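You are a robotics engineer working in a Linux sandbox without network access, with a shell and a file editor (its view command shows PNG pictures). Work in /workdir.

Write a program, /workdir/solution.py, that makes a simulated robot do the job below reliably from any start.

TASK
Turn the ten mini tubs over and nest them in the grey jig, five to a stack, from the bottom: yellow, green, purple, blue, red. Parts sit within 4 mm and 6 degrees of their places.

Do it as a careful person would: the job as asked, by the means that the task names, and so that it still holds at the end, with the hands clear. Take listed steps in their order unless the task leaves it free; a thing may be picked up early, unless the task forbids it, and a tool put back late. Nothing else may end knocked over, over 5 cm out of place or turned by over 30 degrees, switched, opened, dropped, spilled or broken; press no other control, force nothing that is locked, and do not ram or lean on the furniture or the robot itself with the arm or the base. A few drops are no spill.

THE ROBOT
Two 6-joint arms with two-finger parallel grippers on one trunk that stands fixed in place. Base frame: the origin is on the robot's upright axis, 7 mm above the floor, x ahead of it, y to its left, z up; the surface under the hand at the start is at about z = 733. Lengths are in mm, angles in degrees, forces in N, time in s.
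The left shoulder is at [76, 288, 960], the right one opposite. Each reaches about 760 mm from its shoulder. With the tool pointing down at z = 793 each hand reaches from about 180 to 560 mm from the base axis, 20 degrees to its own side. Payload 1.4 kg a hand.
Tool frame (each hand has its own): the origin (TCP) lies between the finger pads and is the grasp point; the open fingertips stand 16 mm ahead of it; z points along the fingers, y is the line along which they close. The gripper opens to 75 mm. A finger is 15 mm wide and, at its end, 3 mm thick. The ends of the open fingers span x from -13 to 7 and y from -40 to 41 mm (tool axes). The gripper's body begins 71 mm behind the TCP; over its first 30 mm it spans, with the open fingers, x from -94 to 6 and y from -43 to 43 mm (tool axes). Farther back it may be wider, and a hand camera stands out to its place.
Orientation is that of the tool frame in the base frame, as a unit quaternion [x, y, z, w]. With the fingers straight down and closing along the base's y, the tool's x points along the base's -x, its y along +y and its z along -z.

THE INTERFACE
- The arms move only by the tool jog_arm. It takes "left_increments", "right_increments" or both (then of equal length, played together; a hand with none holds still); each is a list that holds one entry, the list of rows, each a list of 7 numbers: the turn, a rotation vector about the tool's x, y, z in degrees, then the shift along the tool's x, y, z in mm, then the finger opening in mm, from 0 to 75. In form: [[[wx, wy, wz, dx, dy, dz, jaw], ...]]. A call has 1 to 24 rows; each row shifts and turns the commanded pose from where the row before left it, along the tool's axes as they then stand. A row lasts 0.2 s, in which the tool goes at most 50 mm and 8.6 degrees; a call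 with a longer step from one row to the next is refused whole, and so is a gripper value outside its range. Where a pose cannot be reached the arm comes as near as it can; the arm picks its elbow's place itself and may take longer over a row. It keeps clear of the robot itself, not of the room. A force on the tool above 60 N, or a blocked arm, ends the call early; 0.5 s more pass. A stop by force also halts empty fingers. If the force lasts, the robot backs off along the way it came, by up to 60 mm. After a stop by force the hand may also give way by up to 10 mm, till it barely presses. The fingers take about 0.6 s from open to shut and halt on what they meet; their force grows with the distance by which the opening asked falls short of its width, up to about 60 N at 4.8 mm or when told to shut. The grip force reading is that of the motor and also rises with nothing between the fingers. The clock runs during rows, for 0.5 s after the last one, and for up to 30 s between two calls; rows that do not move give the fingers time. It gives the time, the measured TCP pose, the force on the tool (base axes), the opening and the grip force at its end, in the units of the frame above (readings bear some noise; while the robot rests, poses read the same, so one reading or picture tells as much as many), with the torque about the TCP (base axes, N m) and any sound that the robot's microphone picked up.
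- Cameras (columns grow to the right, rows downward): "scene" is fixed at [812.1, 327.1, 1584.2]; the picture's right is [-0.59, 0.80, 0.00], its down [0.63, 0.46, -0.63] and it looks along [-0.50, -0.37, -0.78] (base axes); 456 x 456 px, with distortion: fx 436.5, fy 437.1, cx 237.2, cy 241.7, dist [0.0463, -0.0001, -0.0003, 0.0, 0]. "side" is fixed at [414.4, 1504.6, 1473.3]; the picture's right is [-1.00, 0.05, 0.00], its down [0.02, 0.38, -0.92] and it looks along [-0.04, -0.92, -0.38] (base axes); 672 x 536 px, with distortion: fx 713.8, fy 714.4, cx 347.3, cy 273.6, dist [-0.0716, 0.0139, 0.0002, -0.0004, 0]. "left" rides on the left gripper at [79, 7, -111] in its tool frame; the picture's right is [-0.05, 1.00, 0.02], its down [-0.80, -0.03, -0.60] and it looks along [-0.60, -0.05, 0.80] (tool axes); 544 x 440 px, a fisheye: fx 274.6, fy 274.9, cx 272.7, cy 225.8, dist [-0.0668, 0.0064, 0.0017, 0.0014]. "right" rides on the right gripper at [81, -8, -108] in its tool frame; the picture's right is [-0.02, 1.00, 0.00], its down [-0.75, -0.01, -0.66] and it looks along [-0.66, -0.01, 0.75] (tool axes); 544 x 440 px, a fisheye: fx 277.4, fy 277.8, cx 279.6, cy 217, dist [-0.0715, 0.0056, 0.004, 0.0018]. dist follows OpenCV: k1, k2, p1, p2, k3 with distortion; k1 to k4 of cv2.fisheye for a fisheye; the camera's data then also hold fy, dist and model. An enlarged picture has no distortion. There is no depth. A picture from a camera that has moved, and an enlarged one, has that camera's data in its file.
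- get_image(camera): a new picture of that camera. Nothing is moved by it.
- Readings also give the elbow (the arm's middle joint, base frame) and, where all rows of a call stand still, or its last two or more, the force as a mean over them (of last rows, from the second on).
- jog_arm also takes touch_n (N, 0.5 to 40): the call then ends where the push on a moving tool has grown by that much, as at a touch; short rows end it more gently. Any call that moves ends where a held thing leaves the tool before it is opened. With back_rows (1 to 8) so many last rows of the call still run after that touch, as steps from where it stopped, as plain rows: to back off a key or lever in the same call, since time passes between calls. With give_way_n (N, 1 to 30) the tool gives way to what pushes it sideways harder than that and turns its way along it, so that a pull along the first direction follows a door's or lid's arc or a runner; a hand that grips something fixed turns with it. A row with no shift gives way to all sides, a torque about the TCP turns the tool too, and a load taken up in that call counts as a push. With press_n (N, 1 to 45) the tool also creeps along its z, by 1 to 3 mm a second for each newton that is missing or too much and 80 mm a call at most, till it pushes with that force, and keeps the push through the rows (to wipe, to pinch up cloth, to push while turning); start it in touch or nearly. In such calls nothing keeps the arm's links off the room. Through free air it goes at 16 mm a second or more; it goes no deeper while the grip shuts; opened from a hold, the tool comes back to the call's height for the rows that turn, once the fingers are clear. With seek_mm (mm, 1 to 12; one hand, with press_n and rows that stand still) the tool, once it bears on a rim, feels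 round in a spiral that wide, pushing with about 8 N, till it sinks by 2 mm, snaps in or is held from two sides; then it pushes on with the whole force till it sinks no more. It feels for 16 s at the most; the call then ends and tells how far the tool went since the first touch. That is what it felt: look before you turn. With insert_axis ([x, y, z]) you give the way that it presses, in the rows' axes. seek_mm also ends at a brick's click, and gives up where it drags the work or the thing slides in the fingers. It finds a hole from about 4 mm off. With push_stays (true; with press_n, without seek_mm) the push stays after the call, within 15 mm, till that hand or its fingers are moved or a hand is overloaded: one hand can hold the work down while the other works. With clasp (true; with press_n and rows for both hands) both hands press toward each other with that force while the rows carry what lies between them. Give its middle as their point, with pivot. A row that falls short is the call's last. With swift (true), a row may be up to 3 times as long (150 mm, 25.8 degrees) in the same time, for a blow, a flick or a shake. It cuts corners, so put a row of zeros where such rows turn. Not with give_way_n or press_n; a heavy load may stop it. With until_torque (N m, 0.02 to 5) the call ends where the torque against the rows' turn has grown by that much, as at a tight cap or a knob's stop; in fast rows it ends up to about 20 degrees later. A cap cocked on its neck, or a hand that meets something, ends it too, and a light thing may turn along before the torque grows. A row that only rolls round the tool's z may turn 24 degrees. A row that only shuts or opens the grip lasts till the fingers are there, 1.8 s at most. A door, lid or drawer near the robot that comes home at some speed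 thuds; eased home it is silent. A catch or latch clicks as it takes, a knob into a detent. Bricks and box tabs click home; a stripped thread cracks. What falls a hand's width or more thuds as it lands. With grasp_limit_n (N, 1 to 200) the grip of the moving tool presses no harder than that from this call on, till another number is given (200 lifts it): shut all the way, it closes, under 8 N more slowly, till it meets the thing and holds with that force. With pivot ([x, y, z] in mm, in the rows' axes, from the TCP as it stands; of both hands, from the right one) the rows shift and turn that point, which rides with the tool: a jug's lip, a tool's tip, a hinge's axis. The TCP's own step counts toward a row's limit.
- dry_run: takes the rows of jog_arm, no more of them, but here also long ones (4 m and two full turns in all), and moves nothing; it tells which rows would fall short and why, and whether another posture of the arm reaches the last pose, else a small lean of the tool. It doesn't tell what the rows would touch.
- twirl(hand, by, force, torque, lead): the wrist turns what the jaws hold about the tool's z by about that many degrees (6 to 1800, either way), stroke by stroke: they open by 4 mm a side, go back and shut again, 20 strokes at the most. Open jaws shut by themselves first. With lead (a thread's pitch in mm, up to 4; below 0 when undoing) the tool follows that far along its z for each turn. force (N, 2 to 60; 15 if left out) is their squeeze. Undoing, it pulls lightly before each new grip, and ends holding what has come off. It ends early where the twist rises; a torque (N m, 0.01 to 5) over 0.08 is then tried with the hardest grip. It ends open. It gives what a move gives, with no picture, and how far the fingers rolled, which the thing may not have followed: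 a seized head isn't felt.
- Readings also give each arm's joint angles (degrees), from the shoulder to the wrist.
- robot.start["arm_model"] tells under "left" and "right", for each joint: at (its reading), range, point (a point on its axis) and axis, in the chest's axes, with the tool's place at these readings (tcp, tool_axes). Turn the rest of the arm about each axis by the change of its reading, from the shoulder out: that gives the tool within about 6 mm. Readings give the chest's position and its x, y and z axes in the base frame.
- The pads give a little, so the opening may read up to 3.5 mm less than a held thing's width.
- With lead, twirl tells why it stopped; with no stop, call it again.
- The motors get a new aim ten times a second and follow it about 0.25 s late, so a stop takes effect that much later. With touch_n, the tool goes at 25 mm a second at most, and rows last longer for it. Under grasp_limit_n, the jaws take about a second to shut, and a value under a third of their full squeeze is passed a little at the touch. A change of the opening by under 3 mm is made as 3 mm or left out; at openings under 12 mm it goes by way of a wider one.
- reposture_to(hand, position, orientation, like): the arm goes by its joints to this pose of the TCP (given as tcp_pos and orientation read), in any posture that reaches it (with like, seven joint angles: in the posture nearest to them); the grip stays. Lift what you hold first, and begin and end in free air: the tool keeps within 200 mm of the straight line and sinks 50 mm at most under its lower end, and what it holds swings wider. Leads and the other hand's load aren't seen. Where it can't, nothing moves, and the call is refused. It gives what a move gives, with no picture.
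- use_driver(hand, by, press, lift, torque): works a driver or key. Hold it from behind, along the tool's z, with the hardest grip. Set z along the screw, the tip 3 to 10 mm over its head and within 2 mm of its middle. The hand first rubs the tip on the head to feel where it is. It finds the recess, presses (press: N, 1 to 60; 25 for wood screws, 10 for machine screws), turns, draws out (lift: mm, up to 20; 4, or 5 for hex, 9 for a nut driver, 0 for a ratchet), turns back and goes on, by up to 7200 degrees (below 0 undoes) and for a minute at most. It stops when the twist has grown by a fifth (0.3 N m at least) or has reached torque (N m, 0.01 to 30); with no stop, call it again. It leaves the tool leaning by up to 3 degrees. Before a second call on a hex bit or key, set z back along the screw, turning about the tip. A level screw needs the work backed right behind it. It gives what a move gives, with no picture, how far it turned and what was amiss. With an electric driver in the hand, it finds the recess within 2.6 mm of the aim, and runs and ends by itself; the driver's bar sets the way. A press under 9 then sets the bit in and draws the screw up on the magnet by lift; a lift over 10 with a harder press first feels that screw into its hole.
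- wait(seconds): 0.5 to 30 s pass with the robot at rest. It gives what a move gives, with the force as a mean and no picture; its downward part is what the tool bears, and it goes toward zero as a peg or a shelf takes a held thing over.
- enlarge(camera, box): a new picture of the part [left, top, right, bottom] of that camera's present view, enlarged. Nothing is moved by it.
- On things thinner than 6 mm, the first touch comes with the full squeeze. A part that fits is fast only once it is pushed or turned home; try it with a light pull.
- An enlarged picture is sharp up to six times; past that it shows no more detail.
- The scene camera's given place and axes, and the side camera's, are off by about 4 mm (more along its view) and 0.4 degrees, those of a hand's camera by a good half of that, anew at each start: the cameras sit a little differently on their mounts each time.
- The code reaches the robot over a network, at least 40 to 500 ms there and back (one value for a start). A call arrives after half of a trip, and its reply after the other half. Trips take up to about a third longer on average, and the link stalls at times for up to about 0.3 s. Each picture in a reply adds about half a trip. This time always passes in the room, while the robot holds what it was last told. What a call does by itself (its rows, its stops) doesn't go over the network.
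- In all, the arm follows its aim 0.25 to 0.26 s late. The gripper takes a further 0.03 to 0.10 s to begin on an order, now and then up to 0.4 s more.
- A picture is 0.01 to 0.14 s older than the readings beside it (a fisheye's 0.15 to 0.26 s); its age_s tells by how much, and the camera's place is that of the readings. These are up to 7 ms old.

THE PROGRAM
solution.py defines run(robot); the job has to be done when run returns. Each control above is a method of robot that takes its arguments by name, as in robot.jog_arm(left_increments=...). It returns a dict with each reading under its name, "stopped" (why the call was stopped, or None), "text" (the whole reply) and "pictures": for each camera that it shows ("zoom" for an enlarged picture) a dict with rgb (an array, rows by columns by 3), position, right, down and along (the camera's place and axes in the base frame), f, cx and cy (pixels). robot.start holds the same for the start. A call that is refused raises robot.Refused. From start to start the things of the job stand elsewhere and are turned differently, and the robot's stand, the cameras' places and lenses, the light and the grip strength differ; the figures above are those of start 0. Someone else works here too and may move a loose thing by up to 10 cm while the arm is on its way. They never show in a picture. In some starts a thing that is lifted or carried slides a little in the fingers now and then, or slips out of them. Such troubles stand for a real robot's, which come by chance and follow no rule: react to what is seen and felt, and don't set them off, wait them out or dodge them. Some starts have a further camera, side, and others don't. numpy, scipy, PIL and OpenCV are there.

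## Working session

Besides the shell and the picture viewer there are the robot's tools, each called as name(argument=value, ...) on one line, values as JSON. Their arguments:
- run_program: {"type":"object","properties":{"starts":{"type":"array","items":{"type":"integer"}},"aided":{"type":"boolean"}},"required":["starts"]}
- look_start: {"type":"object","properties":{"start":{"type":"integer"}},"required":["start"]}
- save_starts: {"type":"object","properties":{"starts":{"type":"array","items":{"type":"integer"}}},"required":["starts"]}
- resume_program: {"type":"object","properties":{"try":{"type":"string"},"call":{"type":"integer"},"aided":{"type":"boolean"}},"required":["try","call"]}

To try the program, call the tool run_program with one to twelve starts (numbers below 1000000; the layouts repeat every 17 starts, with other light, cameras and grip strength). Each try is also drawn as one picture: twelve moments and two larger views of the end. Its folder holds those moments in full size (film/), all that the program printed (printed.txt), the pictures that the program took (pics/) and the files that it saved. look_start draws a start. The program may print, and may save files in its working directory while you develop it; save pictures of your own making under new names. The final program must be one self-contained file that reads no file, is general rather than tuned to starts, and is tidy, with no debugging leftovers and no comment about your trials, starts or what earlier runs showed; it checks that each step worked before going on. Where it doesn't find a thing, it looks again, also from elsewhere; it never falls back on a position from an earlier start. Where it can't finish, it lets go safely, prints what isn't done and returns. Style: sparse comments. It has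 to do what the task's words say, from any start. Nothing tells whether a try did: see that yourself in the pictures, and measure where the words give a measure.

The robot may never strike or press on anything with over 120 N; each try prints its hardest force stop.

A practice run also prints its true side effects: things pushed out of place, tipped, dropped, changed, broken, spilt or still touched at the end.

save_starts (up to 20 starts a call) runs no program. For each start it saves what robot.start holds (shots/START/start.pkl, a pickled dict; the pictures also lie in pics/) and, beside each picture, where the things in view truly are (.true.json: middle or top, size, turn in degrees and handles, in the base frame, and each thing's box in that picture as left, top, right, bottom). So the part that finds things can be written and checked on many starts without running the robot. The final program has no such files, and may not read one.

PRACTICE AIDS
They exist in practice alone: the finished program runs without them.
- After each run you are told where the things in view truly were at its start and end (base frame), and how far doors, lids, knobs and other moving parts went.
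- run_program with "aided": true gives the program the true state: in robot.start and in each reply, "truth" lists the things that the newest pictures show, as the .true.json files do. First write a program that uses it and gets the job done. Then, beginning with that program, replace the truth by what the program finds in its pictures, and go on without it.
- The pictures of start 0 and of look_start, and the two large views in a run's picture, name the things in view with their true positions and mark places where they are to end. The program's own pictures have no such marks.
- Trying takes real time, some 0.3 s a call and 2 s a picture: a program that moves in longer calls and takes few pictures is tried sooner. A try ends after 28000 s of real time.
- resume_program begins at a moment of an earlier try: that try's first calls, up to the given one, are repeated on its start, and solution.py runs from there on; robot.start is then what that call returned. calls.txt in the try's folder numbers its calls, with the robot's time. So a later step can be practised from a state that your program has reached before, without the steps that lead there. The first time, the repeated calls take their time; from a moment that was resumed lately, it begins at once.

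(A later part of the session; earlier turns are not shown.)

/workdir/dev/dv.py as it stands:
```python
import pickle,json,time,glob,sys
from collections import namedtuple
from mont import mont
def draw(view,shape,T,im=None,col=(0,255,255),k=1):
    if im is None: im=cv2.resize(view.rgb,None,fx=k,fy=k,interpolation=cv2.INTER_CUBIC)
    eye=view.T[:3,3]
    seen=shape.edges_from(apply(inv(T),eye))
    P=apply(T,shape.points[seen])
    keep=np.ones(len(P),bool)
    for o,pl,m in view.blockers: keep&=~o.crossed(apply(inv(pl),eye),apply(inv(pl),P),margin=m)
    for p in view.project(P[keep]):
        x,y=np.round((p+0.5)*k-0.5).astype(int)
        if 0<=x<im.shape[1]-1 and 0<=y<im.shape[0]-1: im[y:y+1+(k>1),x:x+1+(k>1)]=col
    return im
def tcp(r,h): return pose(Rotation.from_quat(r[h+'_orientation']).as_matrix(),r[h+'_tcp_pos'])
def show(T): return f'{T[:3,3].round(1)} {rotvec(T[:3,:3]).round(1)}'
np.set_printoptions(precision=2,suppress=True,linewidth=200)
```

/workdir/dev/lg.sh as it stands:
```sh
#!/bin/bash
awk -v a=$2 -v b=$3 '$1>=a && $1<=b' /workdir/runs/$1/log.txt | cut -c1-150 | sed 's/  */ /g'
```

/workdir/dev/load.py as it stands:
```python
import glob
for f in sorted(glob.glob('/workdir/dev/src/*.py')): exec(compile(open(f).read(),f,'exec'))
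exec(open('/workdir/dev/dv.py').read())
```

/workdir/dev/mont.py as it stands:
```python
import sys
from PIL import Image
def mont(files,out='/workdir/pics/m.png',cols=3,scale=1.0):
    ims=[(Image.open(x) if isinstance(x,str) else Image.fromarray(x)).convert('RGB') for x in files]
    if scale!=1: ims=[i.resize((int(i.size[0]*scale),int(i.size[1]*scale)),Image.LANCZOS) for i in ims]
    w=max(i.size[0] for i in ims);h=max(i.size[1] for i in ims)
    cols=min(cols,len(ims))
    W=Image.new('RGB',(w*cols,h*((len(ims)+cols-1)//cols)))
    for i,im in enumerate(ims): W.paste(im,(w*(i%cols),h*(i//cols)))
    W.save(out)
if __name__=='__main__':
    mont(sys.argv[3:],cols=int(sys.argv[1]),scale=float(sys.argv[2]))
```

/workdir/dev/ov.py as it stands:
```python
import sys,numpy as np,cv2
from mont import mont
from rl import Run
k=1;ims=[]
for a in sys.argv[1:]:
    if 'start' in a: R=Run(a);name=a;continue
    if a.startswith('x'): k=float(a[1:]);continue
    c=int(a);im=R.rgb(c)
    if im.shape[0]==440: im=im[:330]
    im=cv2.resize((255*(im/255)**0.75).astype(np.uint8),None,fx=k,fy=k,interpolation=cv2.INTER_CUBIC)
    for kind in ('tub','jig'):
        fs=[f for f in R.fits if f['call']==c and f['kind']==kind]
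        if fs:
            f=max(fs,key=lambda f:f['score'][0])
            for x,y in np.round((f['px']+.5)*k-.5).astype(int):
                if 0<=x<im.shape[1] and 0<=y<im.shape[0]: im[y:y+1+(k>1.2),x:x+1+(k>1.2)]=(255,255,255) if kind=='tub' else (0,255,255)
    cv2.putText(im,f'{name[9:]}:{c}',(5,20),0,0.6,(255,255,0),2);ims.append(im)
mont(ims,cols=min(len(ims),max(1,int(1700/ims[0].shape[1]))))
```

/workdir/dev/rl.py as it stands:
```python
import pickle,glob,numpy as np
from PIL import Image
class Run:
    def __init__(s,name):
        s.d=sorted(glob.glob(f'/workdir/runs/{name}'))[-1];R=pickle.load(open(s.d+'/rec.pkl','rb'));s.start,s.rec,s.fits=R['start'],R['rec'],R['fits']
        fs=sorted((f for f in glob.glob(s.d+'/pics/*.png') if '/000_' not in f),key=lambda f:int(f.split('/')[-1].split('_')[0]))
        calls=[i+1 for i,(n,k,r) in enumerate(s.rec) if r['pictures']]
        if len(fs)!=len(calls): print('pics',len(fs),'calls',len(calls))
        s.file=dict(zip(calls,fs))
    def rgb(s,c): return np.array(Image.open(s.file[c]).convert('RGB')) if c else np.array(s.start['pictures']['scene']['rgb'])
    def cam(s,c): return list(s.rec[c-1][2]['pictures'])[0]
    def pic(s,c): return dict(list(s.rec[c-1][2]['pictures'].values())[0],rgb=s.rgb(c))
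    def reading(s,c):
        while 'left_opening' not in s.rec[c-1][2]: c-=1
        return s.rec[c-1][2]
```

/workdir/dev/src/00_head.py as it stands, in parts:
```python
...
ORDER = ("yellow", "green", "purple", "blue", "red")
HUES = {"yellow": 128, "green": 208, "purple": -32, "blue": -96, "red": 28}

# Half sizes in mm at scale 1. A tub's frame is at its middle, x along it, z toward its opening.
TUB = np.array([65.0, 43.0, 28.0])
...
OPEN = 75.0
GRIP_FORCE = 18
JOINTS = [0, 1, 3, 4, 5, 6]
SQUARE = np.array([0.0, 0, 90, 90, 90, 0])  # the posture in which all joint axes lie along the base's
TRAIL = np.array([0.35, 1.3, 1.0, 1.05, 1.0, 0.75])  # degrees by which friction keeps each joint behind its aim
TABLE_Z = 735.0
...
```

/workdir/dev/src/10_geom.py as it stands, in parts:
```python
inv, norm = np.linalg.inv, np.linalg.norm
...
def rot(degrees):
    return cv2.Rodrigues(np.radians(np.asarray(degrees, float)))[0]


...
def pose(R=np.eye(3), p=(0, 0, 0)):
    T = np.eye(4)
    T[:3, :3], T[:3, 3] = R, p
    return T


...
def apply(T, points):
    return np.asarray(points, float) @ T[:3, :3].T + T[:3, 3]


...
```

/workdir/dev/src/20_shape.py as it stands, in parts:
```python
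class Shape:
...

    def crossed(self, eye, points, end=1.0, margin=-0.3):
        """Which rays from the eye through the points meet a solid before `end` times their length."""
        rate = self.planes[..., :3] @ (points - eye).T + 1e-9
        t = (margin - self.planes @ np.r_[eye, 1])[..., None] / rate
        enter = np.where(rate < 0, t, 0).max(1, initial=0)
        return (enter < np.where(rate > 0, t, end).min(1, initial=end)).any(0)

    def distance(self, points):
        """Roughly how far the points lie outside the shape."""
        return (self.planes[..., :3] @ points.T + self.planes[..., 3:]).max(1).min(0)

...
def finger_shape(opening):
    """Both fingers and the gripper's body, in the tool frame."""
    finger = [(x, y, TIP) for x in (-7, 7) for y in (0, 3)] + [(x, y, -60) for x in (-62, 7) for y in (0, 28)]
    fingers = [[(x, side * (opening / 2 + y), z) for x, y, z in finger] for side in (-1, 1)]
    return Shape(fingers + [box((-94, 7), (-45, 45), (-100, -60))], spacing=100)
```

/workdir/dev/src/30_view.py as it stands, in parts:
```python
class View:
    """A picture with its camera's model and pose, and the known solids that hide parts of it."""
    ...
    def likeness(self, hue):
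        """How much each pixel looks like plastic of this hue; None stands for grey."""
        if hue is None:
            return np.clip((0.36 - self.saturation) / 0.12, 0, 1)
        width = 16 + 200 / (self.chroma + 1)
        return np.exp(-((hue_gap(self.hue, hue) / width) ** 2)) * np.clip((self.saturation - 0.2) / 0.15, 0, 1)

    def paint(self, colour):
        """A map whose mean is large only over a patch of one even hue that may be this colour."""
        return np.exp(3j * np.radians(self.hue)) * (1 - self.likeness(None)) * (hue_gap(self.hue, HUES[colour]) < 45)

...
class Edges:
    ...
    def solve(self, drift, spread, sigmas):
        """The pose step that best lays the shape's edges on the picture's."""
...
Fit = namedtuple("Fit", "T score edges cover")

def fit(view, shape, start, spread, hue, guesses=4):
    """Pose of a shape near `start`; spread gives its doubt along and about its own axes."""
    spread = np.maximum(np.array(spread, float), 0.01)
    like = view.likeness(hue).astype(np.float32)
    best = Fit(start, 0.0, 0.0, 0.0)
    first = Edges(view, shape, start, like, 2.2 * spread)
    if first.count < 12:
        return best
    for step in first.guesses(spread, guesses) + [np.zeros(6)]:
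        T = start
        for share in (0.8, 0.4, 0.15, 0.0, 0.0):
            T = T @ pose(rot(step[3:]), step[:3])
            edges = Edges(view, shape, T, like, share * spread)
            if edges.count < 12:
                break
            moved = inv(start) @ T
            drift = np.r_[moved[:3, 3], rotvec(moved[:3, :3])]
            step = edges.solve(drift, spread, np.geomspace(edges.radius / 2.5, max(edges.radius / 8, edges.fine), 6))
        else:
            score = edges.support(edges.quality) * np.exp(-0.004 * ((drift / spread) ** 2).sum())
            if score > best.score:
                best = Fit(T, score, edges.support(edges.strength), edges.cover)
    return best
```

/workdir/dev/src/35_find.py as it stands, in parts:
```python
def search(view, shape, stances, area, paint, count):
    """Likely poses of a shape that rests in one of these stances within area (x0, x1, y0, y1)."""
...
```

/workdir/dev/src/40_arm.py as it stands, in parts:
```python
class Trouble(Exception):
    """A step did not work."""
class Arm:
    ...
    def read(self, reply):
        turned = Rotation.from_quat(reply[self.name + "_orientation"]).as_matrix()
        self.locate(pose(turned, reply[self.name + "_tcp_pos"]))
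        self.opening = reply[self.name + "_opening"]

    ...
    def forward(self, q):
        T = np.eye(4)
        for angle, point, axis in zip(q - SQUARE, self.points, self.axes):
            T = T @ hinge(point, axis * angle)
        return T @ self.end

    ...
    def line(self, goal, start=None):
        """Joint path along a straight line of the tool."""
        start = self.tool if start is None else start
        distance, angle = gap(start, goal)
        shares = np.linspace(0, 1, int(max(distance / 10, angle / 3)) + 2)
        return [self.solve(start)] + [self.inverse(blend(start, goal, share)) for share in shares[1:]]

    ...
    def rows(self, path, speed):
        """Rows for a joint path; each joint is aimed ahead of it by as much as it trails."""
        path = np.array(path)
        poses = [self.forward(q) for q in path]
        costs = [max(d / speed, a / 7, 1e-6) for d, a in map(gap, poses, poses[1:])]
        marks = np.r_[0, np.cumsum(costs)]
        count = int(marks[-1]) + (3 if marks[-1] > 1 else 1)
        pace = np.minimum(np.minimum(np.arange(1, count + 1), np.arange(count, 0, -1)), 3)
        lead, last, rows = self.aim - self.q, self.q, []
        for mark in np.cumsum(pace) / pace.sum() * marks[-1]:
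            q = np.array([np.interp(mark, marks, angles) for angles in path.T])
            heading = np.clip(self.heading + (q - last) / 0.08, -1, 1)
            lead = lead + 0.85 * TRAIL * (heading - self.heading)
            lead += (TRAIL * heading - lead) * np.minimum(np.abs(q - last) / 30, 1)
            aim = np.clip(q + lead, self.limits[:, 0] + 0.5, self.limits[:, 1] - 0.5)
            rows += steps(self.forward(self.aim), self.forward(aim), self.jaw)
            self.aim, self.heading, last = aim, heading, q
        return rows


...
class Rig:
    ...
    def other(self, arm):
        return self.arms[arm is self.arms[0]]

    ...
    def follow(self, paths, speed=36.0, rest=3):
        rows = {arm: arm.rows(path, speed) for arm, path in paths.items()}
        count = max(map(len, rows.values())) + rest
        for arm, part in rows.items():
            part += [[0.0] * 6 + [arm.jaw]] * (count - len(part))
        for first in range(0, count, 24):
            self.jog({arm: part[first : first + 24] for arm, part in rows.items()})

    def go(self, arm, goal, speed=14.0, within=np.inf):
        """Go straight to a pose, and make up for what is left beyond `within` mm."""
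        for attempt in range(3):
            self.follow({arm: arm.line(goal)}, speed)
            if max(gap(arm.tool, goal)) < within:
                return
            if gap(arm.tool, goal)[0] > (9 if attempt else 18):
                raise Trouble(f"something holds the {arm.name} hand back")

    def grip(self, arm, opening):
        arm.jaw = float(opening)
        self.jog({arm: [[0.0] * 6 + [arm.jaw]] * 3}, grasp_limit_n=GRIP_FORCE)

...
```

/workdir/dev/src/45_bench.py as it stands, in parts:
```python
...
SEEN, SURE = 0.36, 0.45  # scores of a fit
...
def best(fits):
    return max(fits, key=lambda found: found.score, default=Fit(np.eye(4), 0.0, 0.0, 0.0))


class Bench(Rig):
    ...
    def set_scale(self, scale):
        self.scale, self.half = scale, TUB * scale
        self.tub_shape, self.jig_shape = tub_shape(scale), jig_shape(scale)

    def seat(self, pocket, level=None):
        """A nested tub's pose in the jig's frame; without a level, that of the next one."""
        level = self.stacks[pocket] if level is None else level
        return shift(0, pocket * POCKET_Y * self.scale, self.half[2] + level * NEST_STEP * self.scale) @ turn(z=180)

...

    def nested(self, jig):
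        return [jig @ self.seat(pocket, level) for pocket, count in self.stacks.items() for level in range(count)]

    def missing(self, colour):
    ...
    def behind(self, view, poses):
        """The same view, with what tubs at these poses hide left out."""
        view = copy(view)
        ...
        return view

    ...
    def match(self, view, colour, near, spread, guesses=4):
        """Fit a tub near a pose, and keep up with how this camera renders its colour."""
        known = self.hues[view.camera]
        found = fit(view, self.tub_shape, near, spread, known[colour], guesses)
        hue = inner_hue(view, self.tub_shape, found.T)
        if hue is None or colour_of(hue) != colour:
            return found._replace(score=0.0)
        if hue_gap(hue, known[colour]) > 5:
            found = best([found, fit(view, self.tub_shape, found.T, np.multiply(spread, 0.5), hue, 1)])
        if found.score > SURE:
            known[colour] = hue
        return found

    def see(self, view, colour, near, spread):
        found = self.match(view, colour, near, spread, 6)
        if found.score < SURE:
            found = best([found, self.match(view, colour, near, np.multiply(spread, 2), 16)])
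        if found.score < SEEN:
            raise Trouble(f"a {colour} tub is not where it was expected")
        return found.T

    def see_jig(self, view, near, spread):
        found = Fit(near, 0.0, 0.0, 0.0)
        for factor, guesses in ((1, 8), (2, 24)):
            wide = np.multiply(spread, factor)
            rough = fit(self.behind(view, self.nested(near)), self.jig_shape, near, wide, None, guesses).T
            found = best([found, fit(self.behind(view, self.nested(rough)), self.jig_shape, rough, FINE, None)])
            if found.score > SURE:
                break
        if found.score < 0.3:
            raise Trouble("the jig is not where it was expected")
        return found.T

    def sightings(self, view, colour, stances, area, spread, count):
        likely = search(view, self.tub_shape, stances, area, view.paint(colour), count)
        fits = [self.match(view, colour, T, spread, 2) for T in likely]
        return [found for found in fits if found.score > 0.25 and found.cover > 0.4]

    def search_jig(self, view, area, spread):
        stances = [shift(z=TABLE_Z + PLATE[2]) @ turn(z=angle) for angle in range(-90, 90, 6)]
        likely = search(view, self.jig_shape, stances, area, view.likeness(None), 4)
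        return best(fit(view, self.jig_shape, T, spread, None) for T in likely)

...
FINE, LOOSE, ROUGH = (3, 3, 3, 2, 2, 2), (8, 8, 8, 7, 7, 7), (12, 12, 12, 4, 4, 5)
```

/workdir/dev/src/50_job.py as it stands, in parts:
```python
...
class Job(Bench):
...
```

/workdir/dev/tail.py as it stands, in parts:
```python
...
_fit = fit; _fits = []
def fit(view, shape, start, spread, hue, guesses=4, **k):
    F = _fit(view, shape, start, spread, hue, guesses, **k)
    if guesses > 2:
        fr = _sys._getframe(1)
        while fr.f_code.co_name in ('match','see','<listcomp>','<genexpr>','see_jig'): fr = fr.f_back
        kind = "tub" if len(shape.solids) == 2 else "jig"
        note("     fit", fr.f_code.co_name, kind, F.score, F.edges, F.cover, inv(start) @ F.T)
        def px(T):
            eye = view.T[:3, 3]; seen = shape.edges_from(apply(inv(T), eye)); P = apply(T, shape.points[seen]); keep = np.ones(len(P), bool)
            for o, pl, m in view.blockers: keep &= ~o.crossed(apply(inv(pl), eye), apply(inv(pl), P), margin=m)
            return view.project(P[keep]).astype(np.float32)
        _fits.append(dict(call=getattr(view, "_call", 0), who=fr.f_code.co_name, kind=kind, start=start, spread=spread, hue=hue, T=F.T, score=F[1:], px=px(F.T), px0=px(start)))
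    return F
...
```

View /workdir/pics/m.png

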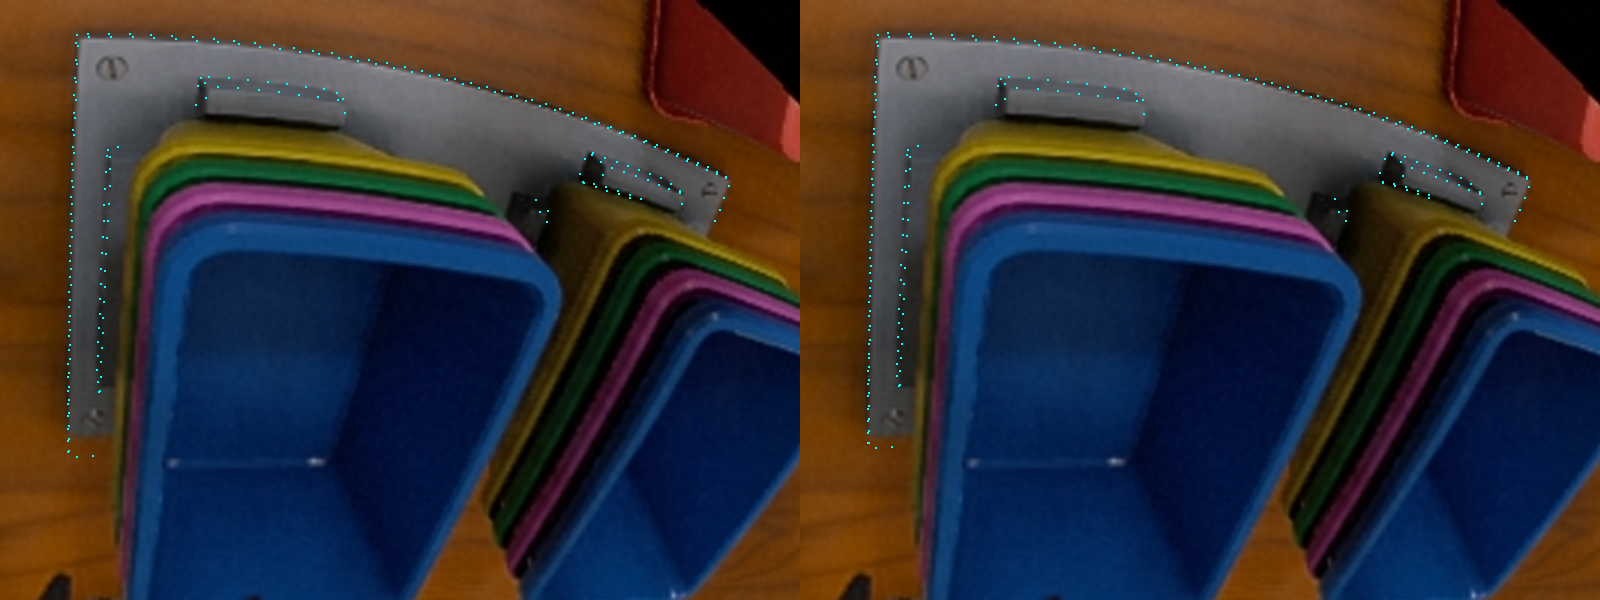

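```bash
cd /workdir/dev && ./lg.sh 016_start3 38 43 | tail -5; cat > t21.py <<'E'
exec(open('load.py').read())
from rl import Run
R=Run(sys.argv[1]);h=sys.argv[2]
for i in range(int(sys.argv[3]),int(sys.argv[4])+1):
    n,k,r=R.rec[i-1]
    if h+'_opening' in r: print(i,n,{a[0]:len(b[0]) for a,b in k.items() if 'incr' in a},np.sum(k[h+'_increments'][0],0)[:6].round(0) if h+'_increments' in k else '',show(tcp(r,h)),np.array(r[h+'_joint angles']),np.array(r[h+'_force']).round(0),r[h+'_opening'])
    else: print(i,n,k.get('camera'))
E
python3 t21.py 016_start3 left 39 45; ./lg.sh 016_start14 16 41 | grep -v align; python3 t21.py 016_start14 left 26 33; python3 ov.py 016_start14 21 25 36 37 38 41
```

```text
 38 t91 yellow 0.905 [624.1 185.9 768.9][0.4 -178.4 -1.1] TAKEN
 38 t91 yellow 0.765 [574.2 -332.8 764.7][174.6 -33.2 4.0] TAKEN
 38 t91 plan left -12.48 [25.3 0.0 -20.5][0.0 -27.0 0.0]
 41 t101 fit approach tub 0.729 0.864 1 [-3.1 5.7 1.9][0.6 -0.3 1.4]
 43 t105 TROUBLE something holds the left hand back
39 jog_arm {'r': 8}  [401.  201.3 983.2] [  0.2 175.2   1.1] [15.2 24.1  0.  73.8 77.6 92.  15. ] [ 5. -1.  1.] 74.8
40 jog_arm {'l': 13} [  -2.  -20.    1. -154.  -10.  164.] [597.5 183.9 885. ] [ -0.3 154.2   0. ] [12.9 54.1  0.  48.2 52.4 95.6 11.9] [-0. -0.  0.] 74.8
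41 get_image left
42 jog_arm {'l': 10} [ 2.  0.  1. 25.  4. 60.] [606.4 191.7 824.4] [  1.6 154.1   0.5] [12.  58.   0.  54.9 41.7 95.3  9.6] [-0. -1.  1.] 74.8
43 jog_arm {'l': 4} [  1.  -2.  -1. -10.  -1. -16.] [598.4 192.8 809.7] [  1.7 155.4   0. ] [11.9 57.9  0.  58.2 39.7 94.7  9.6] [ 5. -1. -0.] 74.8
44 jog_arm {'l': 3} [0. 0. 0. 0. 0. 0.] [598.5 192.8 809.7] [  1.7 155.4   0. ] [11.9 57.9  0.  58.2 39.7 94.7  9.6] [ 5. -1. -0.] 74.8
45 jog_arm {'l': 8} [ -2.   2.  -0.   9.  -0. -41.] [582.3 193.6 839.4] [  2.1 156.1   0.3] [12.2 52.3  0.  61.6 42.7 94.9  9.8] [ 6. -1. -1.] 74.8
 16 t51 gripped 58.1 60.9
 17 t51 fit take tub 0.446 0.643 0.866 [5.3 1.5 5.6][-0.4 4.5 -0.3]
 17 t51 fit take tub 0.456 0.643 0.866 [5.4 1.6 5.6][-0.5 4.5 -0.3]
 17 t51 taken [9.4 3.0 -0.5][-0.7 5.4 -0.4]
 18 t53 meeting [0.2 -0.4 0.9 -0.1 -1.0 -0.2] 13.67
 21 t59 fit see_load tub 0.442 0.67 0.861 [2.1 -0.0 1.6][-0.3 -4.3 -0.4]
 21 t59 slid [2.1 -0.0 1.7][-0.3 -4.4 -0.4]
 23 t64 fit hand_over tub 0.45 0.663 1 [-11.8 1.3 -31.7][-0.9 5.9 0.0]
 23 t64 fit hand_over tub 0.462 0.662 1 [-11.9 1.3 -31.8][-0.9 5.9 0.0]
 25 t67 fit take tub 0.309 0.558 0.876 [-0.9 -4.4 5.5][1.6 0.8 -0.0]
 25 t67 fit take tub 0.301 0.531 0.846 [-15.8 -4.0 6.8][1.5 3.7 -1.5]
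 25 t67 TROUBLE a yellow tub is not where it was expected
 33 t88 ===== yellow
 38 t94 skew left [1.7 11.1 -1.2][2.5 3.1 0.9]
 38 t94 skew right [8.3 9.8 -4.9][2.1 -2.1 1.6]
 38 t94 yellow 0.587 [417.3 -450.7 752.6][-175.4 10.4 3.7] TAKEN
 38 t94 yellow 0.558 [362.3 240.6 774.2][73.5 7.7 16.5] TAKEN
 38 t94 yellow 0.399 [537.7 -156.6 766.7][60.7 45.3 69.2] rejected
 38 t94 plan right 19.37 [-25.3 36.4 20.3][-3.2 152.5 -13.3]
 41 t116 fit approach tub 0.375 0.636 0.933 [0.2 15.6 -12.7][2.5 0.1 1.1]
 41 t116 searched 0.389 [428.3 109.8 783.1][13.7 61.5 -28.9]
 41 t116 TROUBLE a yellow tub is out of reach
26 jog_arm {'r': 3}  [ 406.6   -1.7 1093.7] [ -12.3  110.3 -128.5] [ 20.5  19.9   0.  123.2 -68.8  34.6 102.7] [ 4. -2. -2.] 58.1
27 jog_arm {'r': 8}  [ 406.5   -1.7 1093.7] [ -12.3  110.3 -128.5] [ 20.5  19.9   0.  123.2 -68.8  34.6 102.7] [ 3. -1. -2.] 58.1
28 jog_arm {'l': 3} [0. 0. 0. 0. 0. 0.] [ 406.5   -1.7 1093.7] [ -12.3  110.3 -128.5] [ 20.5  19.9   0.  123.2 -68.8  34.6 102.7] [ 4. -2. -2.] 58.1
29 jog_arm {'r': 18}  [ 406.5   -1.7 1093.7] [ -12.3  110.3 -128.5] [ 20.5  19.9   0.  123.2 -68.8  34.6 102.7] [ 4. -1. -2.] 58.1
30 jog_arm {'l': 21} [-92.  -4.  44.   1. 285.  48.] [372.7 168.3 877.8] [  1.2 170.4   0.3] [ 22.   19.1   0.  104.9  47.2  93.7  20.9] [ 0. -1.  2.] 58.1
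31 jog_arm {'l': 14} [-0. -0. -0. 15. -3. 81.] [384.3 164.7 816.1] [  1.4 167.8   0. ] [ 22.2  25.4   0.  111.5  31.7  94.5  20.9] [-2.  1. 16.] 59.2
32 jog_arm {'l': 3} [0. 0. 0. 0. 0. 0.] [385.5 163.1 810.5] [  1.4 167.8  -0.5] [ 22.2  26.3   0.  111.7  30.5  94.1  20.9] [-1.  2. 12.] 74.7
33 jog_arm {'l': 10} [  1.  -2.  -0. -28.  -1. -83.] [380.  166.4 857.7] [  1.4 170.1   0.7] [ 22.1  22.    0.  105.7  43.3  94.1  20.8] [ 0.  2. -3.] 75.1
```

View /workdir/pics/m.png

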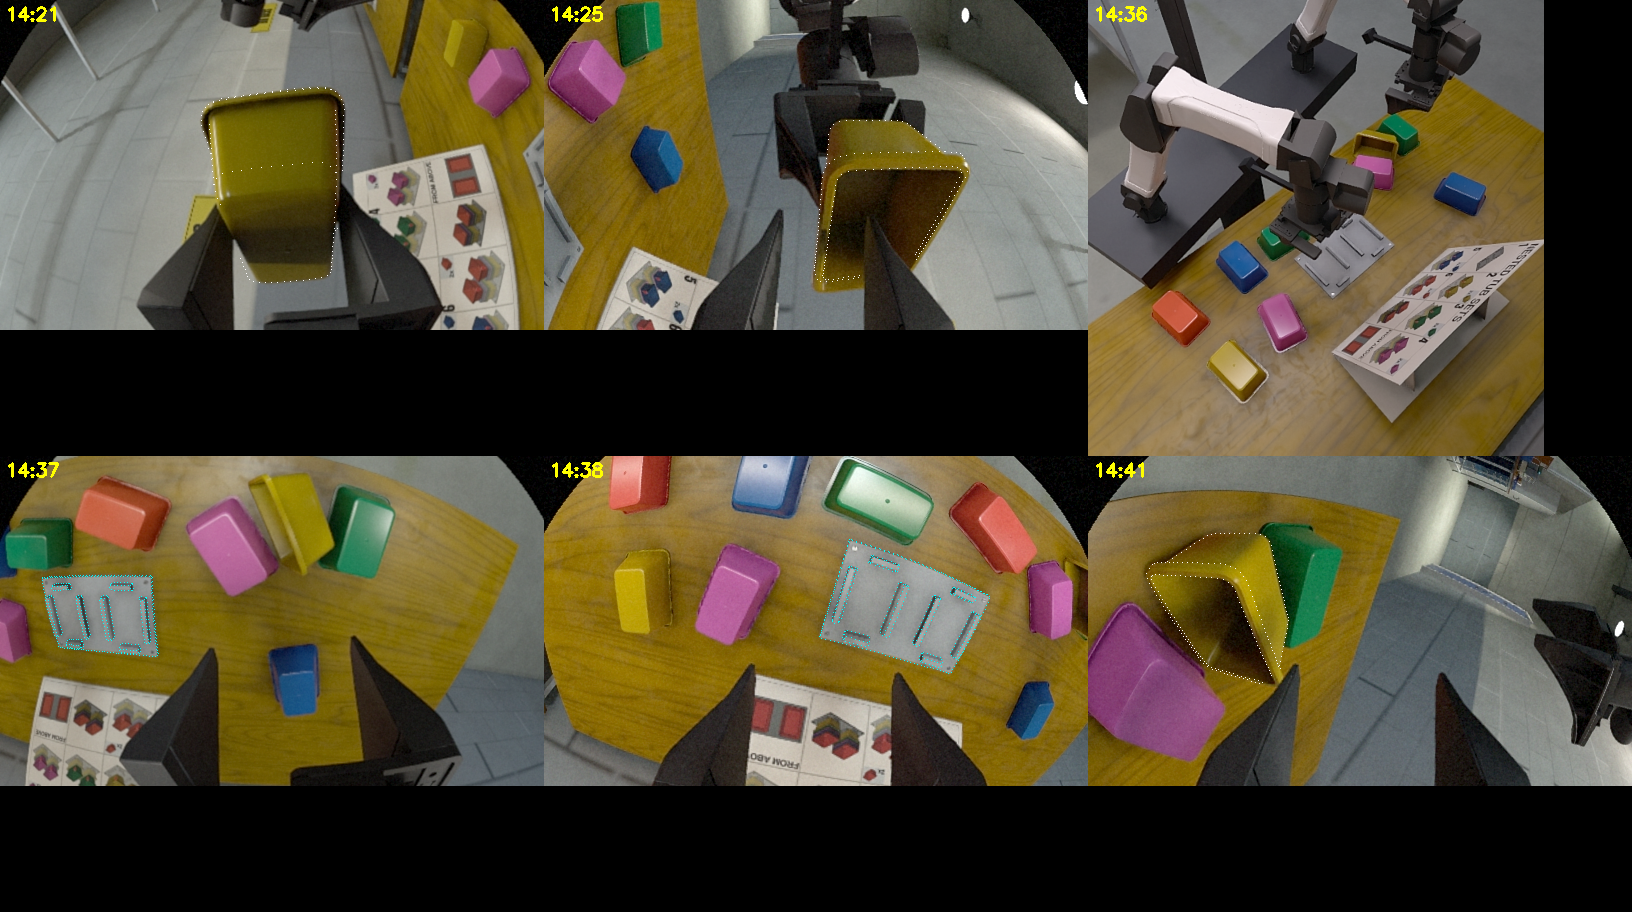

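```bash
cd /workdir/dev && cat > t22.py <<'E'
exec(open('load.py').read())
from rl import Run
for name in sys.argv[1:]:
    R=Run(name)
    class Rb: start=R.start
    j=Job(Rb)
    for arm in j.arms:
        h=arm.name;C=tcp(R.start,h);rows=[];q0=arm.q
        for n,k,r in R.rec:
            if n=='reposture_to' and k['hand']==h: C=pose(Rotation.from_quat(k['orientation']).as_matrix(),k['position'])
            if n!='jog_arm': continue
            if r['stopped'] or 'body' in r['text']: break
            if h+'_increments' not in k: continue
            Q=[arm.solve(C)]
            for row in k[h+'_increments'][0]: C=C@pose(rot(row[:3]),row[3:6]);Q.append(arm.solve(C))
            q=arm.solve(tcp(r,h));Q=np.array(Q);d=np.diff(Q,axis=0)
            if not np.any(k[h+'_increments'][0][-1][:6]):
                mono=np.abs(d.sum(0))>0.97*np.abs(d).sum(0)
                T=tcp(r,h);w=apply(T@inv(arm.end),arm.wrist)-arm.points[0]
                rows.append((Q[-1]-q,np.sign(d.sum(0))*(np.abs(q-q0)>1.5)*mono,norm(w[:2]),q))
            q0=q
        E=np.array([x[0] for x in rows]);S=np.array([x[1] for x in rows]);rad=(np.array([x[2] for x in rows])-350)/100
        out=[]
        for k in range(6):
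            m=S[:,k]!=0
            A=np.c_[np.ones(m.sum()),rad[m],S[m,k]] if k!=1 else np.c_[np.ones(m.sum()),rad[m],S[m,k],S[m,k]*rad[m]]
            c=np.linalg.lstsq(A,E[m,k],rcond=None)[0];out.append(f"{c[2]:.2f}"+(f"{c[3]:+.2f}r sag{c[0]:+.1f}{c[1]:+.1f}r" if k==1 else '')+f"({np.std(E[m,k]-A@c):.2f},{m.sum()})")
        print(name[4:],h[0],' '.join(out))
E
python3 t22.py 016_start{0,2,3,5,8} 011_start{4,6} 010_start1 2>&1 | grep -v -i warn
```

```text
start0 l 0.43(0.08,8) 1.48+0.45r sag-0.3-0.2r(0.19,12) 1.18(0.13,7) 1.20(0.42,10) 0.73(0.15,9) 0.66(0.13,8)
start0 r 0.34(0.11,9) 1.37+0.52r sag-0.2-0.1r(0.09,9) 1.14(0.16,8) 1.52(0.59,8) 0.99(0.16,8) 1.25(0.22,6)
start2 l 0.19(0.20,12) 2.34-0.16r sag+0.6-0.6r(0.30,44) 0.93(0.48,28) 1.46(0.35,42) 0.78(0.23,16) 0.87(0.18,20)
start2 r 0.50(0.15,26) 1.35+0.43r sag-0.3-0.0r(0.20,26) 1.09(0.25,23) 1.30(0.42,24) 1.23(0.14,27) 0.91(0.21,17)
start3 l 0.20(0.16,19) 1.10+0.63r sag-0.7+0.1r(0.28,36) 0.91(0.47,26) 0.97(0.39,41) 1.22(0.20,21) 0.78(0.08,23)
start3 r 0.47(0.10,25) 1.43+0.32r sag-0.1-0.1r(0.21,24) 1.17(0.23,18) 1.38(0.54,25) 0.80(0.15,19) 0.93(0.40,25)
start5 l 0.49(0.13,29) 1.31+0.45r sag-0.3-0.1r(0.19,39) 1.02(0.26,30) 1.51(0.36,34) 0.81(0.24,30) 1.04(0.36,25)
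start5 r 0.30(0.18,35) 1.46+0.33r sag-0.3-0.0r(0.21,31) 1.00(0.26,32) 1.40(0.38,39) 1.10(0.20,32) 0.59(0.25,29)
start8 l 0.35(0.16,19) 0.94+1.01r sag-0.8+0.4r(0.25,48) 0.94(0.30,29) 1.24(0.32,40) 0.89(0.09,22) 0.83(0.22,28)
start8 r 0.45(0.13,28) 1.31+0.11r sag+0.1+0.1r(0.16,22) 1.19(0.21,23) 1.85(0.41,23) 0.94(0.18,28) 0.94(0.34,21)
start4 l 0.47(0.09,19) 1.37+0.43r sag-0.1-0.3r(0.16,29) 1.10(0.18,24) 1.46(0.45,30) 1.04(0.21,20) 0.90(0.35,19)
start4 r 0.44(0.17,15) 1.35+0.07r sag+0.1+0.1r(0.21,22) 1.06(0.20,18) 1.16(0.49,18) 0.88(0.18,12) 0.81(0.22,14)
start6 l 0.36(0.09,8) 1.40+0.27r sag-0.3-0.0r(0.07,8) 1.08(0.13,6) 1.22(0.31,8) 0.85(0.12,5) 0.70(0.04,5)
start6 r 0.41(0.06,9) 1.27+0.56r sag-0.1-0.2r(0.15,10) 1.28(0.19,9) 1.58(0.55,11) 1.01(0.11,9) 0.82(0.32,10)
start1 l 0.22(0.10,17) 1.24+0.42r sag-0.3+0.0r(0.16,26) 1.26(0.28,21) 1.52(0.27,23) 1.20(0.13,21) 0.68(0.14,12)
start1 r 0.36(0.07,16) 1.56+0.42r sag-0.3-0.1r(0.17,27) 1.19(0.30,24) 1.42(0.31,25) 0.99(0.11,17) 0.72(0.25,16)
```

```bash
cd /workdir/dev && cp -r src src_016 && python3 - <<'E'
def edit(p,*pairs):
    s=open(p).read()
    for a,b in pairs:
        assert s.count(a)==1,(p,a,s.count(a))
        s=s.replace(a,b)
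    open(p,'w').write(s)
def between(p,a,b,new):
    s=open(p).read();i=s.index(a);j=s.index(b,i) if b else len(s);open(p,'w').write(s[:i]+new+s[j:])
open('ed.py','w').write('''def edit(p,*pairs):
    s=open(p).read()
    for a,b in pairs:
        assert s.count(a)==1,(p,a,s.count(a))
        s=s.replace(a,b)
    open(p,'w').write(s)
def between(p,a,b,new):
    s=open(p).read();i=s.index(a);j=s.index(b,i) if b else len(s);open(p,'w').write(s[:i]+new+s[j:])
''')
edit('src/00_head.py',("TRAIL = np.array([0.35, 1.3, 1.0, 1.05, 1.0, 0.75])","TRAIL = np.array([0.36, 1.35, 1.1, 1.15, 0.95, 0.8])"),("GRIP_FORCE = 18","GRIP_FORCE = 22"))
edit('src/20_shape.py',('''    def crossed(self''','''    def joined(self, other, T):
        """This shape together with another one at pose T in its frame."""
        both, planes = copy(self), [*self.planes, *other.planes @ inv(T)]
        both.planes = np.array([np.resize(faces, (max(map(len, planes)), 4)) for faces in planes])
        both.points = np.r_[self.points, apply(T, other.points)]
        both.tangents = np.r_[self.tangents, other.tangents @ T[:3, :3].T]
        both.n1, both.n2 = np.r_[self.n1, other.n1 @ T[:3, :3].T], np.r_[self.n2, other.n2 @ T[:3, :3].T]
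        both.lengths, both.crease = np.r_[self.lengths, other.lengths], np.r_[self.crease, other.crease]
        return both

    def crossed(self'''),("(-100, -60))], spacing=100)","(-100, -60))], spacing=20)"))
edit('src/30_view.py',("def fit(view, shape, start, spread, hue, guesses=4):","def fit(view, shape, start, spread, hues, guesses=4):"),
 ("like = view.likeness(hue).astype(np.float32)","like = np.max([view.likeness(hue) for hue in hues], 0).astype(np.float32)"),
 ('''"""How much each pixel looks like plastic of this hue; None stands for grey."""
        if hue is None:''','''"""How much each pixel looks like plastic of this hue."""
        if hue is GREY:'''),("self.likeness(None)","self.likeness(GREY)"))
edit('src/00_head.py',('''"red": 28}
''','''"red": 28}
GREY = None
'''))
edit('src/40_arm.py',('''            lead = lead + 0.85 * TRAIL * (heading - self.heading)
            lead += (TRAIL * heading - lead)''','''            reach = norm((apply(self.forward(q) @ inv(self.end), self.wrist) - self.points[0])[:2])
            trail = TRAIL * [1, max(reach / 350, 0.7), 1, 1, 1, 1]  # the shoulder's friction grows with its load
            lead = lead + 0.85 * trail * (heading - self.heading)
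            lead += (trail * heading - lead)'''))
between('src/40_arm.py','    def go(','    def grip(','''    def go(self, arm, goal, speed=14.0, within=np.inf):
        """Go straight to a pose, and make up for what is left beyond `within` mm along its axes."""
        for _ in range(3):
            self.follow({arm: arm.line(goal)}, speed)
            left = np.abs(inv(goal) @ arm.tool)[:3, 3]
            if (left < within).all():
                return
            if left.max() > 18:
                raise Trouble(f"something holds the {arm.name} hand back")

''')
p='src/45_bench.py'
edit(p,("spread, known[colour], guesses)","spread, [known[colour]], guesses)"),("0.5), hue, 1)","0.5), [hue], 1)"),
 ("view.likeness(None)","view.likeness(GREY)"),("T, spread, None) for T in likely","T, spread, [GREY]) for T in likely"),
 ('''        if found.score < SEEN:
            raise Trouble(f"a {colour} tub is not where it was expected")''','''        if found.score < 0.22 or found.edges < 0.45:
            raise Trouble(f"a {colour} tub is not where it was expected")'''),
 ('''    def nested(self, jig):
        return [jig @ self.seat(pocket, level) for pocket, count in self.stacks.items() for level in range(count)]
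''','''    def nested(self, jig, but=0):
        """Poses of the nested tubs, but for so many from the top of each stack."""
        return [jig @ self.seat(pocket, level) for pocket, count in self.stacks.items() for level in range(count - but)]

    def room(self, points, tub):
        """How far these points keep from the jig and from all tubs but this one."""
        tubs = self.nested(self.jig) + [other.T for other in self.loose if other is not tub]
        things = [(self.jig_shape, self.jig)] + [(self.tub_shape, T) for T in tubs]
        near = [(shape, T) for shape, T in things if norm(points - T[:3, 3], axis=1).min() < 170]
        return min((shape.distance(apply(inv(T), points)).min() for shape, T in near), default=50)
'''))
between(p,'    def see_jig(','    def sightings(','''    def see_jig(self, view, near, spread):
        """Fit the jig together with the top tub of each stack."""
        shape, hues, found = self.jig_shape, [GREY], Fit(near, 0.0, 0.0, 0.0)
        for pocket, count in self.stacks.items():
            if count:
                shape = shape.joined(self.tub_shape, self.seat(pocket, count - 1))
                hues.append(self.hues[view.camera][ORDER[count - 1]])
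        for factor, guesses in ((1, 8), (2, 24)):
            rough = fit(self.behind(view, self.nested(near, 1)), shape, near, np.multiply(spread, factor), hues, guesses)
            found = best([found, fit(self.behind(view, self.nested(rough.T, 1)), shape, rough.T, FINE, hues)])
            if found.score > SURE:
                break
        if found.score < 0.3:
            raise Trouble("the jig is not where it was expected")
        return found.T

''')
edit('tail.py',("def fit(view, shape, start, spread, hue, guesses=4, **k):","def fit(view, shape, start, spread, hue, guesses=4, **k):  "))
E
cat > t19.py <<'E'
exec(open('load.py').read())
from rl import Run
import re
def note(*a):pass
ims=[]
for name in sys.argv[1:]:
    R=Run(name);L=open(R.d+'/log.txt').read()
    class Rb: start=R.start
    j=Job(Rb);j.set_scale(float(re.search(r'scale ([\d.]+)',L)[1]));print(name,j.scale)
    for c,what in re.findall(r'(\d+) t\d+ (RESULT|over seat)',L):
        c=int(c);cam=R.cam(c);v=View(cam,{'pictures':{cam:R.pic(c)}});arm=j.arms[cam=='right']
        v.blockers=[(finger_shape(R.reading(c)[cam+'_opening']),v.T@inv(arm.mount),2.)]
        t=max((g for g in R.fits if g['call']==c and g['kind']=='tub'),key=lambda g:g['score'][0]);Js=[g for g in R.fits if g['call']==c and g['kind']=='jig'];J=Js[-1]['T']
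        pocket=int(np.sign((inv(J)@t['T'])[1,3]));col=ORDER[j.stacks[pocket]]
        F=j.match(j.behind(v,j.nested(J) if what=='RESULT' else []),col,t['T'],FINE)
        t0=time.time();N=j.see_jig(j.behind(v,[t['T']]),Js[0]['start'],Js[0]['spread'])
        print(c,what[:4],j.stacks[pocket],f"{t['score'][0]:.2f}>{F.score:.2f}",show(inv(J@j.seat(pocket))@t['T']),'->',show(inv(N@j.seat(pocket))@F.T),round(time.time()-t0,1))
        if what=='RESULT': j.stacks[pocket]+=1
E
python3 t19.py 016_start5 016_start0
```

```text
016_start5 1.072
32 over 0 0.24>0.62 [ 5.8 35.4 44.1] [ 0.8 -5.3 -1.2] -> [ 5.8 35.4 44.1] [ 0.9 -5.3 -1.3] 0.2
34 over 0 0.59>0.59 [-1.3  2.2 12.3] [ 0.4 -0.1  0.3] -> [-1.3  2.2 12.3] [ 0.4 -0.1  0.3] 0.2
38 over 0 0.61>0.61 [ 2.5 -0.6  9.8] [ 0.5 -0.7  0.1] -> [ 2.6 -0.6  9.8] [ 0.5 -0.7  0.1] 0.2
40 over 0 0.61>0.61 [ 1.  -1.1 19.3] [ 0.2 -0.   0.1] -> [ 1.  -1.  19.4] [ 0.2 -0.   0.1] 0.2
42 over 0 0.58>0.58 [-4.9 -3.  16.2] [-0.2  1.5  0.5] -> [-4.9 -2.9 16.3] [-0.2  1.5  0.4] 0.2
46 over 0 0.60>0.59 [ 7.1  3.2 12.5] [ 0.6 -0.4 -0.2] -> [ 7.1  3.3 12.5] [ 0.6 -0.4 -0.2] 0.1
50 over 0 0.61>0.62 [ 2.6  1.  19.1] [ 0.   0.1 -0. ] -> [ 2.6  1.  19.1] [-0.   0.1 -0. ] 0.2
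52 over 0 0.57>0.57 [-2.3  3.1 16.3] [-0.2  1.5 -0.3] -> [-3.4  1.3 15.1] [-1.2  1.3  0.5] 0.2
55 over 0 0.58>0.59 [ 2.8  3.7 16.7] [-0.1 -0.2 -0.5] -> [ 2.7  3.7 16.7] [-0.2 -0.2 -0.5] 0.1
57 over 0 0.60>0.60 [ 6.6 -0.6 15.1] [ 0.  -0.5 -0. ] -> [ 6.5 -0.7 15.1] [-0.  -0.6  0. ] 0.1
59 over 0 0.52>0.52 [ 2.2 -0.5  2. ] [0.4 0.6 0.4] -> [ 2.2 -0.5  2.1] [0.4 0.6 0.5] 0.1
62 RESU 0 0.62>0.62 [ 1.6 -0.4  0.6] [0.2 0.2 0.5] -> [ 1.6 -0.4  0.5] [0.2 0.2 0.5] 0.2
91 over 0 0.30>0.49 [ 2.1  6.6 47.2] [-0.8 -2.5 -0.4] -> [ 3.   6.2 48. ] [-0.8 -1.4 -0.2] 0.3
95 over 0 0.54>0.53 [-0.5 -2.6 15.8] [-0.2  0.8  0.2] -> [ 0.4 -2.9 17.6] [-0.3  2.1  0.5] 0.3
97 over 0 0.52>0.52 [-1.5 -1.1 18.8] [-0.2  0.7  0.1] -> [-0.8 -1.4 20. ] [-0.1  1.8  0.3] 0.3
99 over 0 0.53>0.53 [-0.7  0.7 -0.5] [-0.4 -0.5  0.6] -> [0.4 0.3 2.2] [-0.6  1.5  0.9] 0.2
102 RESU 0 0.64>0.64 [ 0.8  0.9 -1.9] [ 0.2 -3.2 -0.7] -> [1.9 0.3 1.4] [ 0.1 -0.5 -0.4] 0.3
133 over 1 0.50>0.50 [ 7.9 -1.6 89.8] [-0.7 -0.5 -0.2] -> [ 9.4 -2.7 89.9] [-0.1  0.3 -0.4] 0.4
137 over 1 0.52>0.52 [-1.2 -1.2 50.1] [ 0.1 -0.  -0. ] -> [ 0.  -2.  50.7] [ 0.4  1.  -0.1] 0.3
141 RESU 1 0.59>0.58 [-0.3  0.7 -2.6] [ 0.5 -2.5 -0.5] -> [1.  0.5 0.6] [ 0.2 -0.6 -0.4] 0.3
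166 over 1 0.43>0.44 [ 4.3  1.8 92. ] [ 3.3 -3.   1. ] -> [ 5.6  3.  91.5] [ 2.8 -2.2  1.1] 0.4
170 over 1 0.49>0.50 [-1.6  1.3 43.2] [ 0.5 -0.6 -0. ] -> [-0.9  1.8 43.8] [0.3 0.4 0.1] 0.3
174 RESU 1 0.62>0.61 [-0.2 -0.  -3.1] [-0.3 -2.9  0.5] -> [ 1.  -0.1 -0.1] [ 0.1 -1.3  0.4] 0.3
198 over 2 0.60>0.60 [ 9.1 -1.2 94.5] [-2.   0.9  0.5] -> [ 7.9 -2.  93.4] [-1.7  0.4  0.5] 0.4
201 over 2 0.59>0.61 [-2.8 -3.1 47.8] [ 0.1 -1.9  0.2] -> [-0.7 -3.2 48.9] [ 0.2 -0.6  0.2] 0.3
205 RESU 2 0.64>0.65 [ 2.1 -0.5  2.6] [-0.1 -0.2 -0.4] -> [ 1.1 -0.6  0.9] [ 0.1 -0.9 -0.5] 0.3
232 over 2 0.50>0.57 [ 9.7  4.2 94. ] [ 2.6 -1.3  0.1] -> [12.2  4.7 93.6] [ 2.3 -0.2 -0. ] 0.4
234 over 2 0.55>0.55 [-2.9  0.6 48.1] [ 0.9 -0.3  0.8] -> [-0.5  0.7 49.2] [0.9 1.1 0.7] 0.4
238 RESU 2 0.63>0.64 [-2.2 -1.4 -2. ] [-0.4 -3.1  0. ] -> [-0.1 -0.5 -0.5] [-1.2 -0.7 -0.1] 0.4
266 over 3 0.51>0.51 [ 4.8 -0.4 87.6] [-1.6 -1.5  0.1] -> [ 4.1 -0.  87.8] [-1.7 -1.7 -0.1] 0.4
269 over 3 0.56>0.56 [ 0.  -1.8 51. ] [-0.1 -0.2 -0.2] -> [-0.7 -1.8 50.7] [-0.  -0.4 -0.4] 0.4
273 RESU 3 0.59>0.59 [1.4 1.7 1.6] [-0.2 -0.7 -0.1] -> [1.4 2.1 2. ] [-0.6 -0.6 -0.3] 0.4
296 over 3 0.50>0.50 [ 2.4  2.6 93.8] [1.6 0.9 0.6] -> [ 8.4  4.6 94.1] [1.  3.1 0.4] 0.4
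300 over 3 0.51>0.51 [-2.8 -0.7 43. ] [ 0.3 -2.   0.6] -> [ 2.6  0.5 44.1] [-0.3  1.1  0.6] 0.4
304 RESU 3 0.64>0.65 [-4.5 -2.3 -3.7] [ 0.2 -5.1  0.1] -> [ 0.4 -1.1  0.1] [-0.6 -0.6  0.1] 0.4
016_start0 1.001
32 over 0 0.37>0.56 [16.8 12.9 69.8] [ 2.8  1.9 -0.9] -> [17. 13. 70.] [ 2.9  1.9 -0.9] 0.2
35 over 0 0.57>0.57 [-0.7 -2.  12.9] [-0.5 -0.7  0.8] -> [-0.6 -2.  12.9] [-0.6 -0.7  0.9] 0.2
37 over 0 0.59>0.59 [-1.2  0.8 17.9] [-0.2  0.1  0.1] -> [-1.2  0.7 17.9] [-0.2  0.1  0.1] 0.2
39 over 0 0.57>0.57 [-1.4 -1.8  0.9] [-0.2  0.4  0.2] -> [-1.4 -1.8  0.9] [-0.2  0.4  0.2] 0.2
42 RESU 0 0.58>0.58 [0.8 1.  0.6] [0.4 0.1 0.2] -> [0.9 1.  0.6] [0.4 0.1 0.2] 0.2
68 over 0 0.33>0.50 [ 0.1 -8.5 51.2] [-8.   0.3 -0.3] -> [ 0.5 -8.6 51.4] [-8.   0.8 -0.3] 0.3
71 over 0 0.53>0.52 [ 2.9  3.1 15.7] [-0.5  0.1  0.1] -> [ 3.2  2.9 16.1] [-0.4  0.5  0.3] 0.3
73 over 0 0.51>0.51 [-0.3 -1.8 16.7] [-0.1  0.2  0.6] -> [-1.4  0.3 15.7] [ 0.9  0.2 -0.1] 0.3
75 over 0 0.50>0.50 [-1.9  0.8 -1.5] [ 0.4 -0.2 -0.2] -> [-2.1  1.5 -1.4] [ 0.8  0.2 -0.4] 0.3
78 RESU 0 0.62>0.62 [ 0.2 -1.2 -0. ] [ 0.1  0.1 -0. ] -> [-0.2 -1.2 -0.2] [ 0.1 -0.1  0. ] 0.3
```

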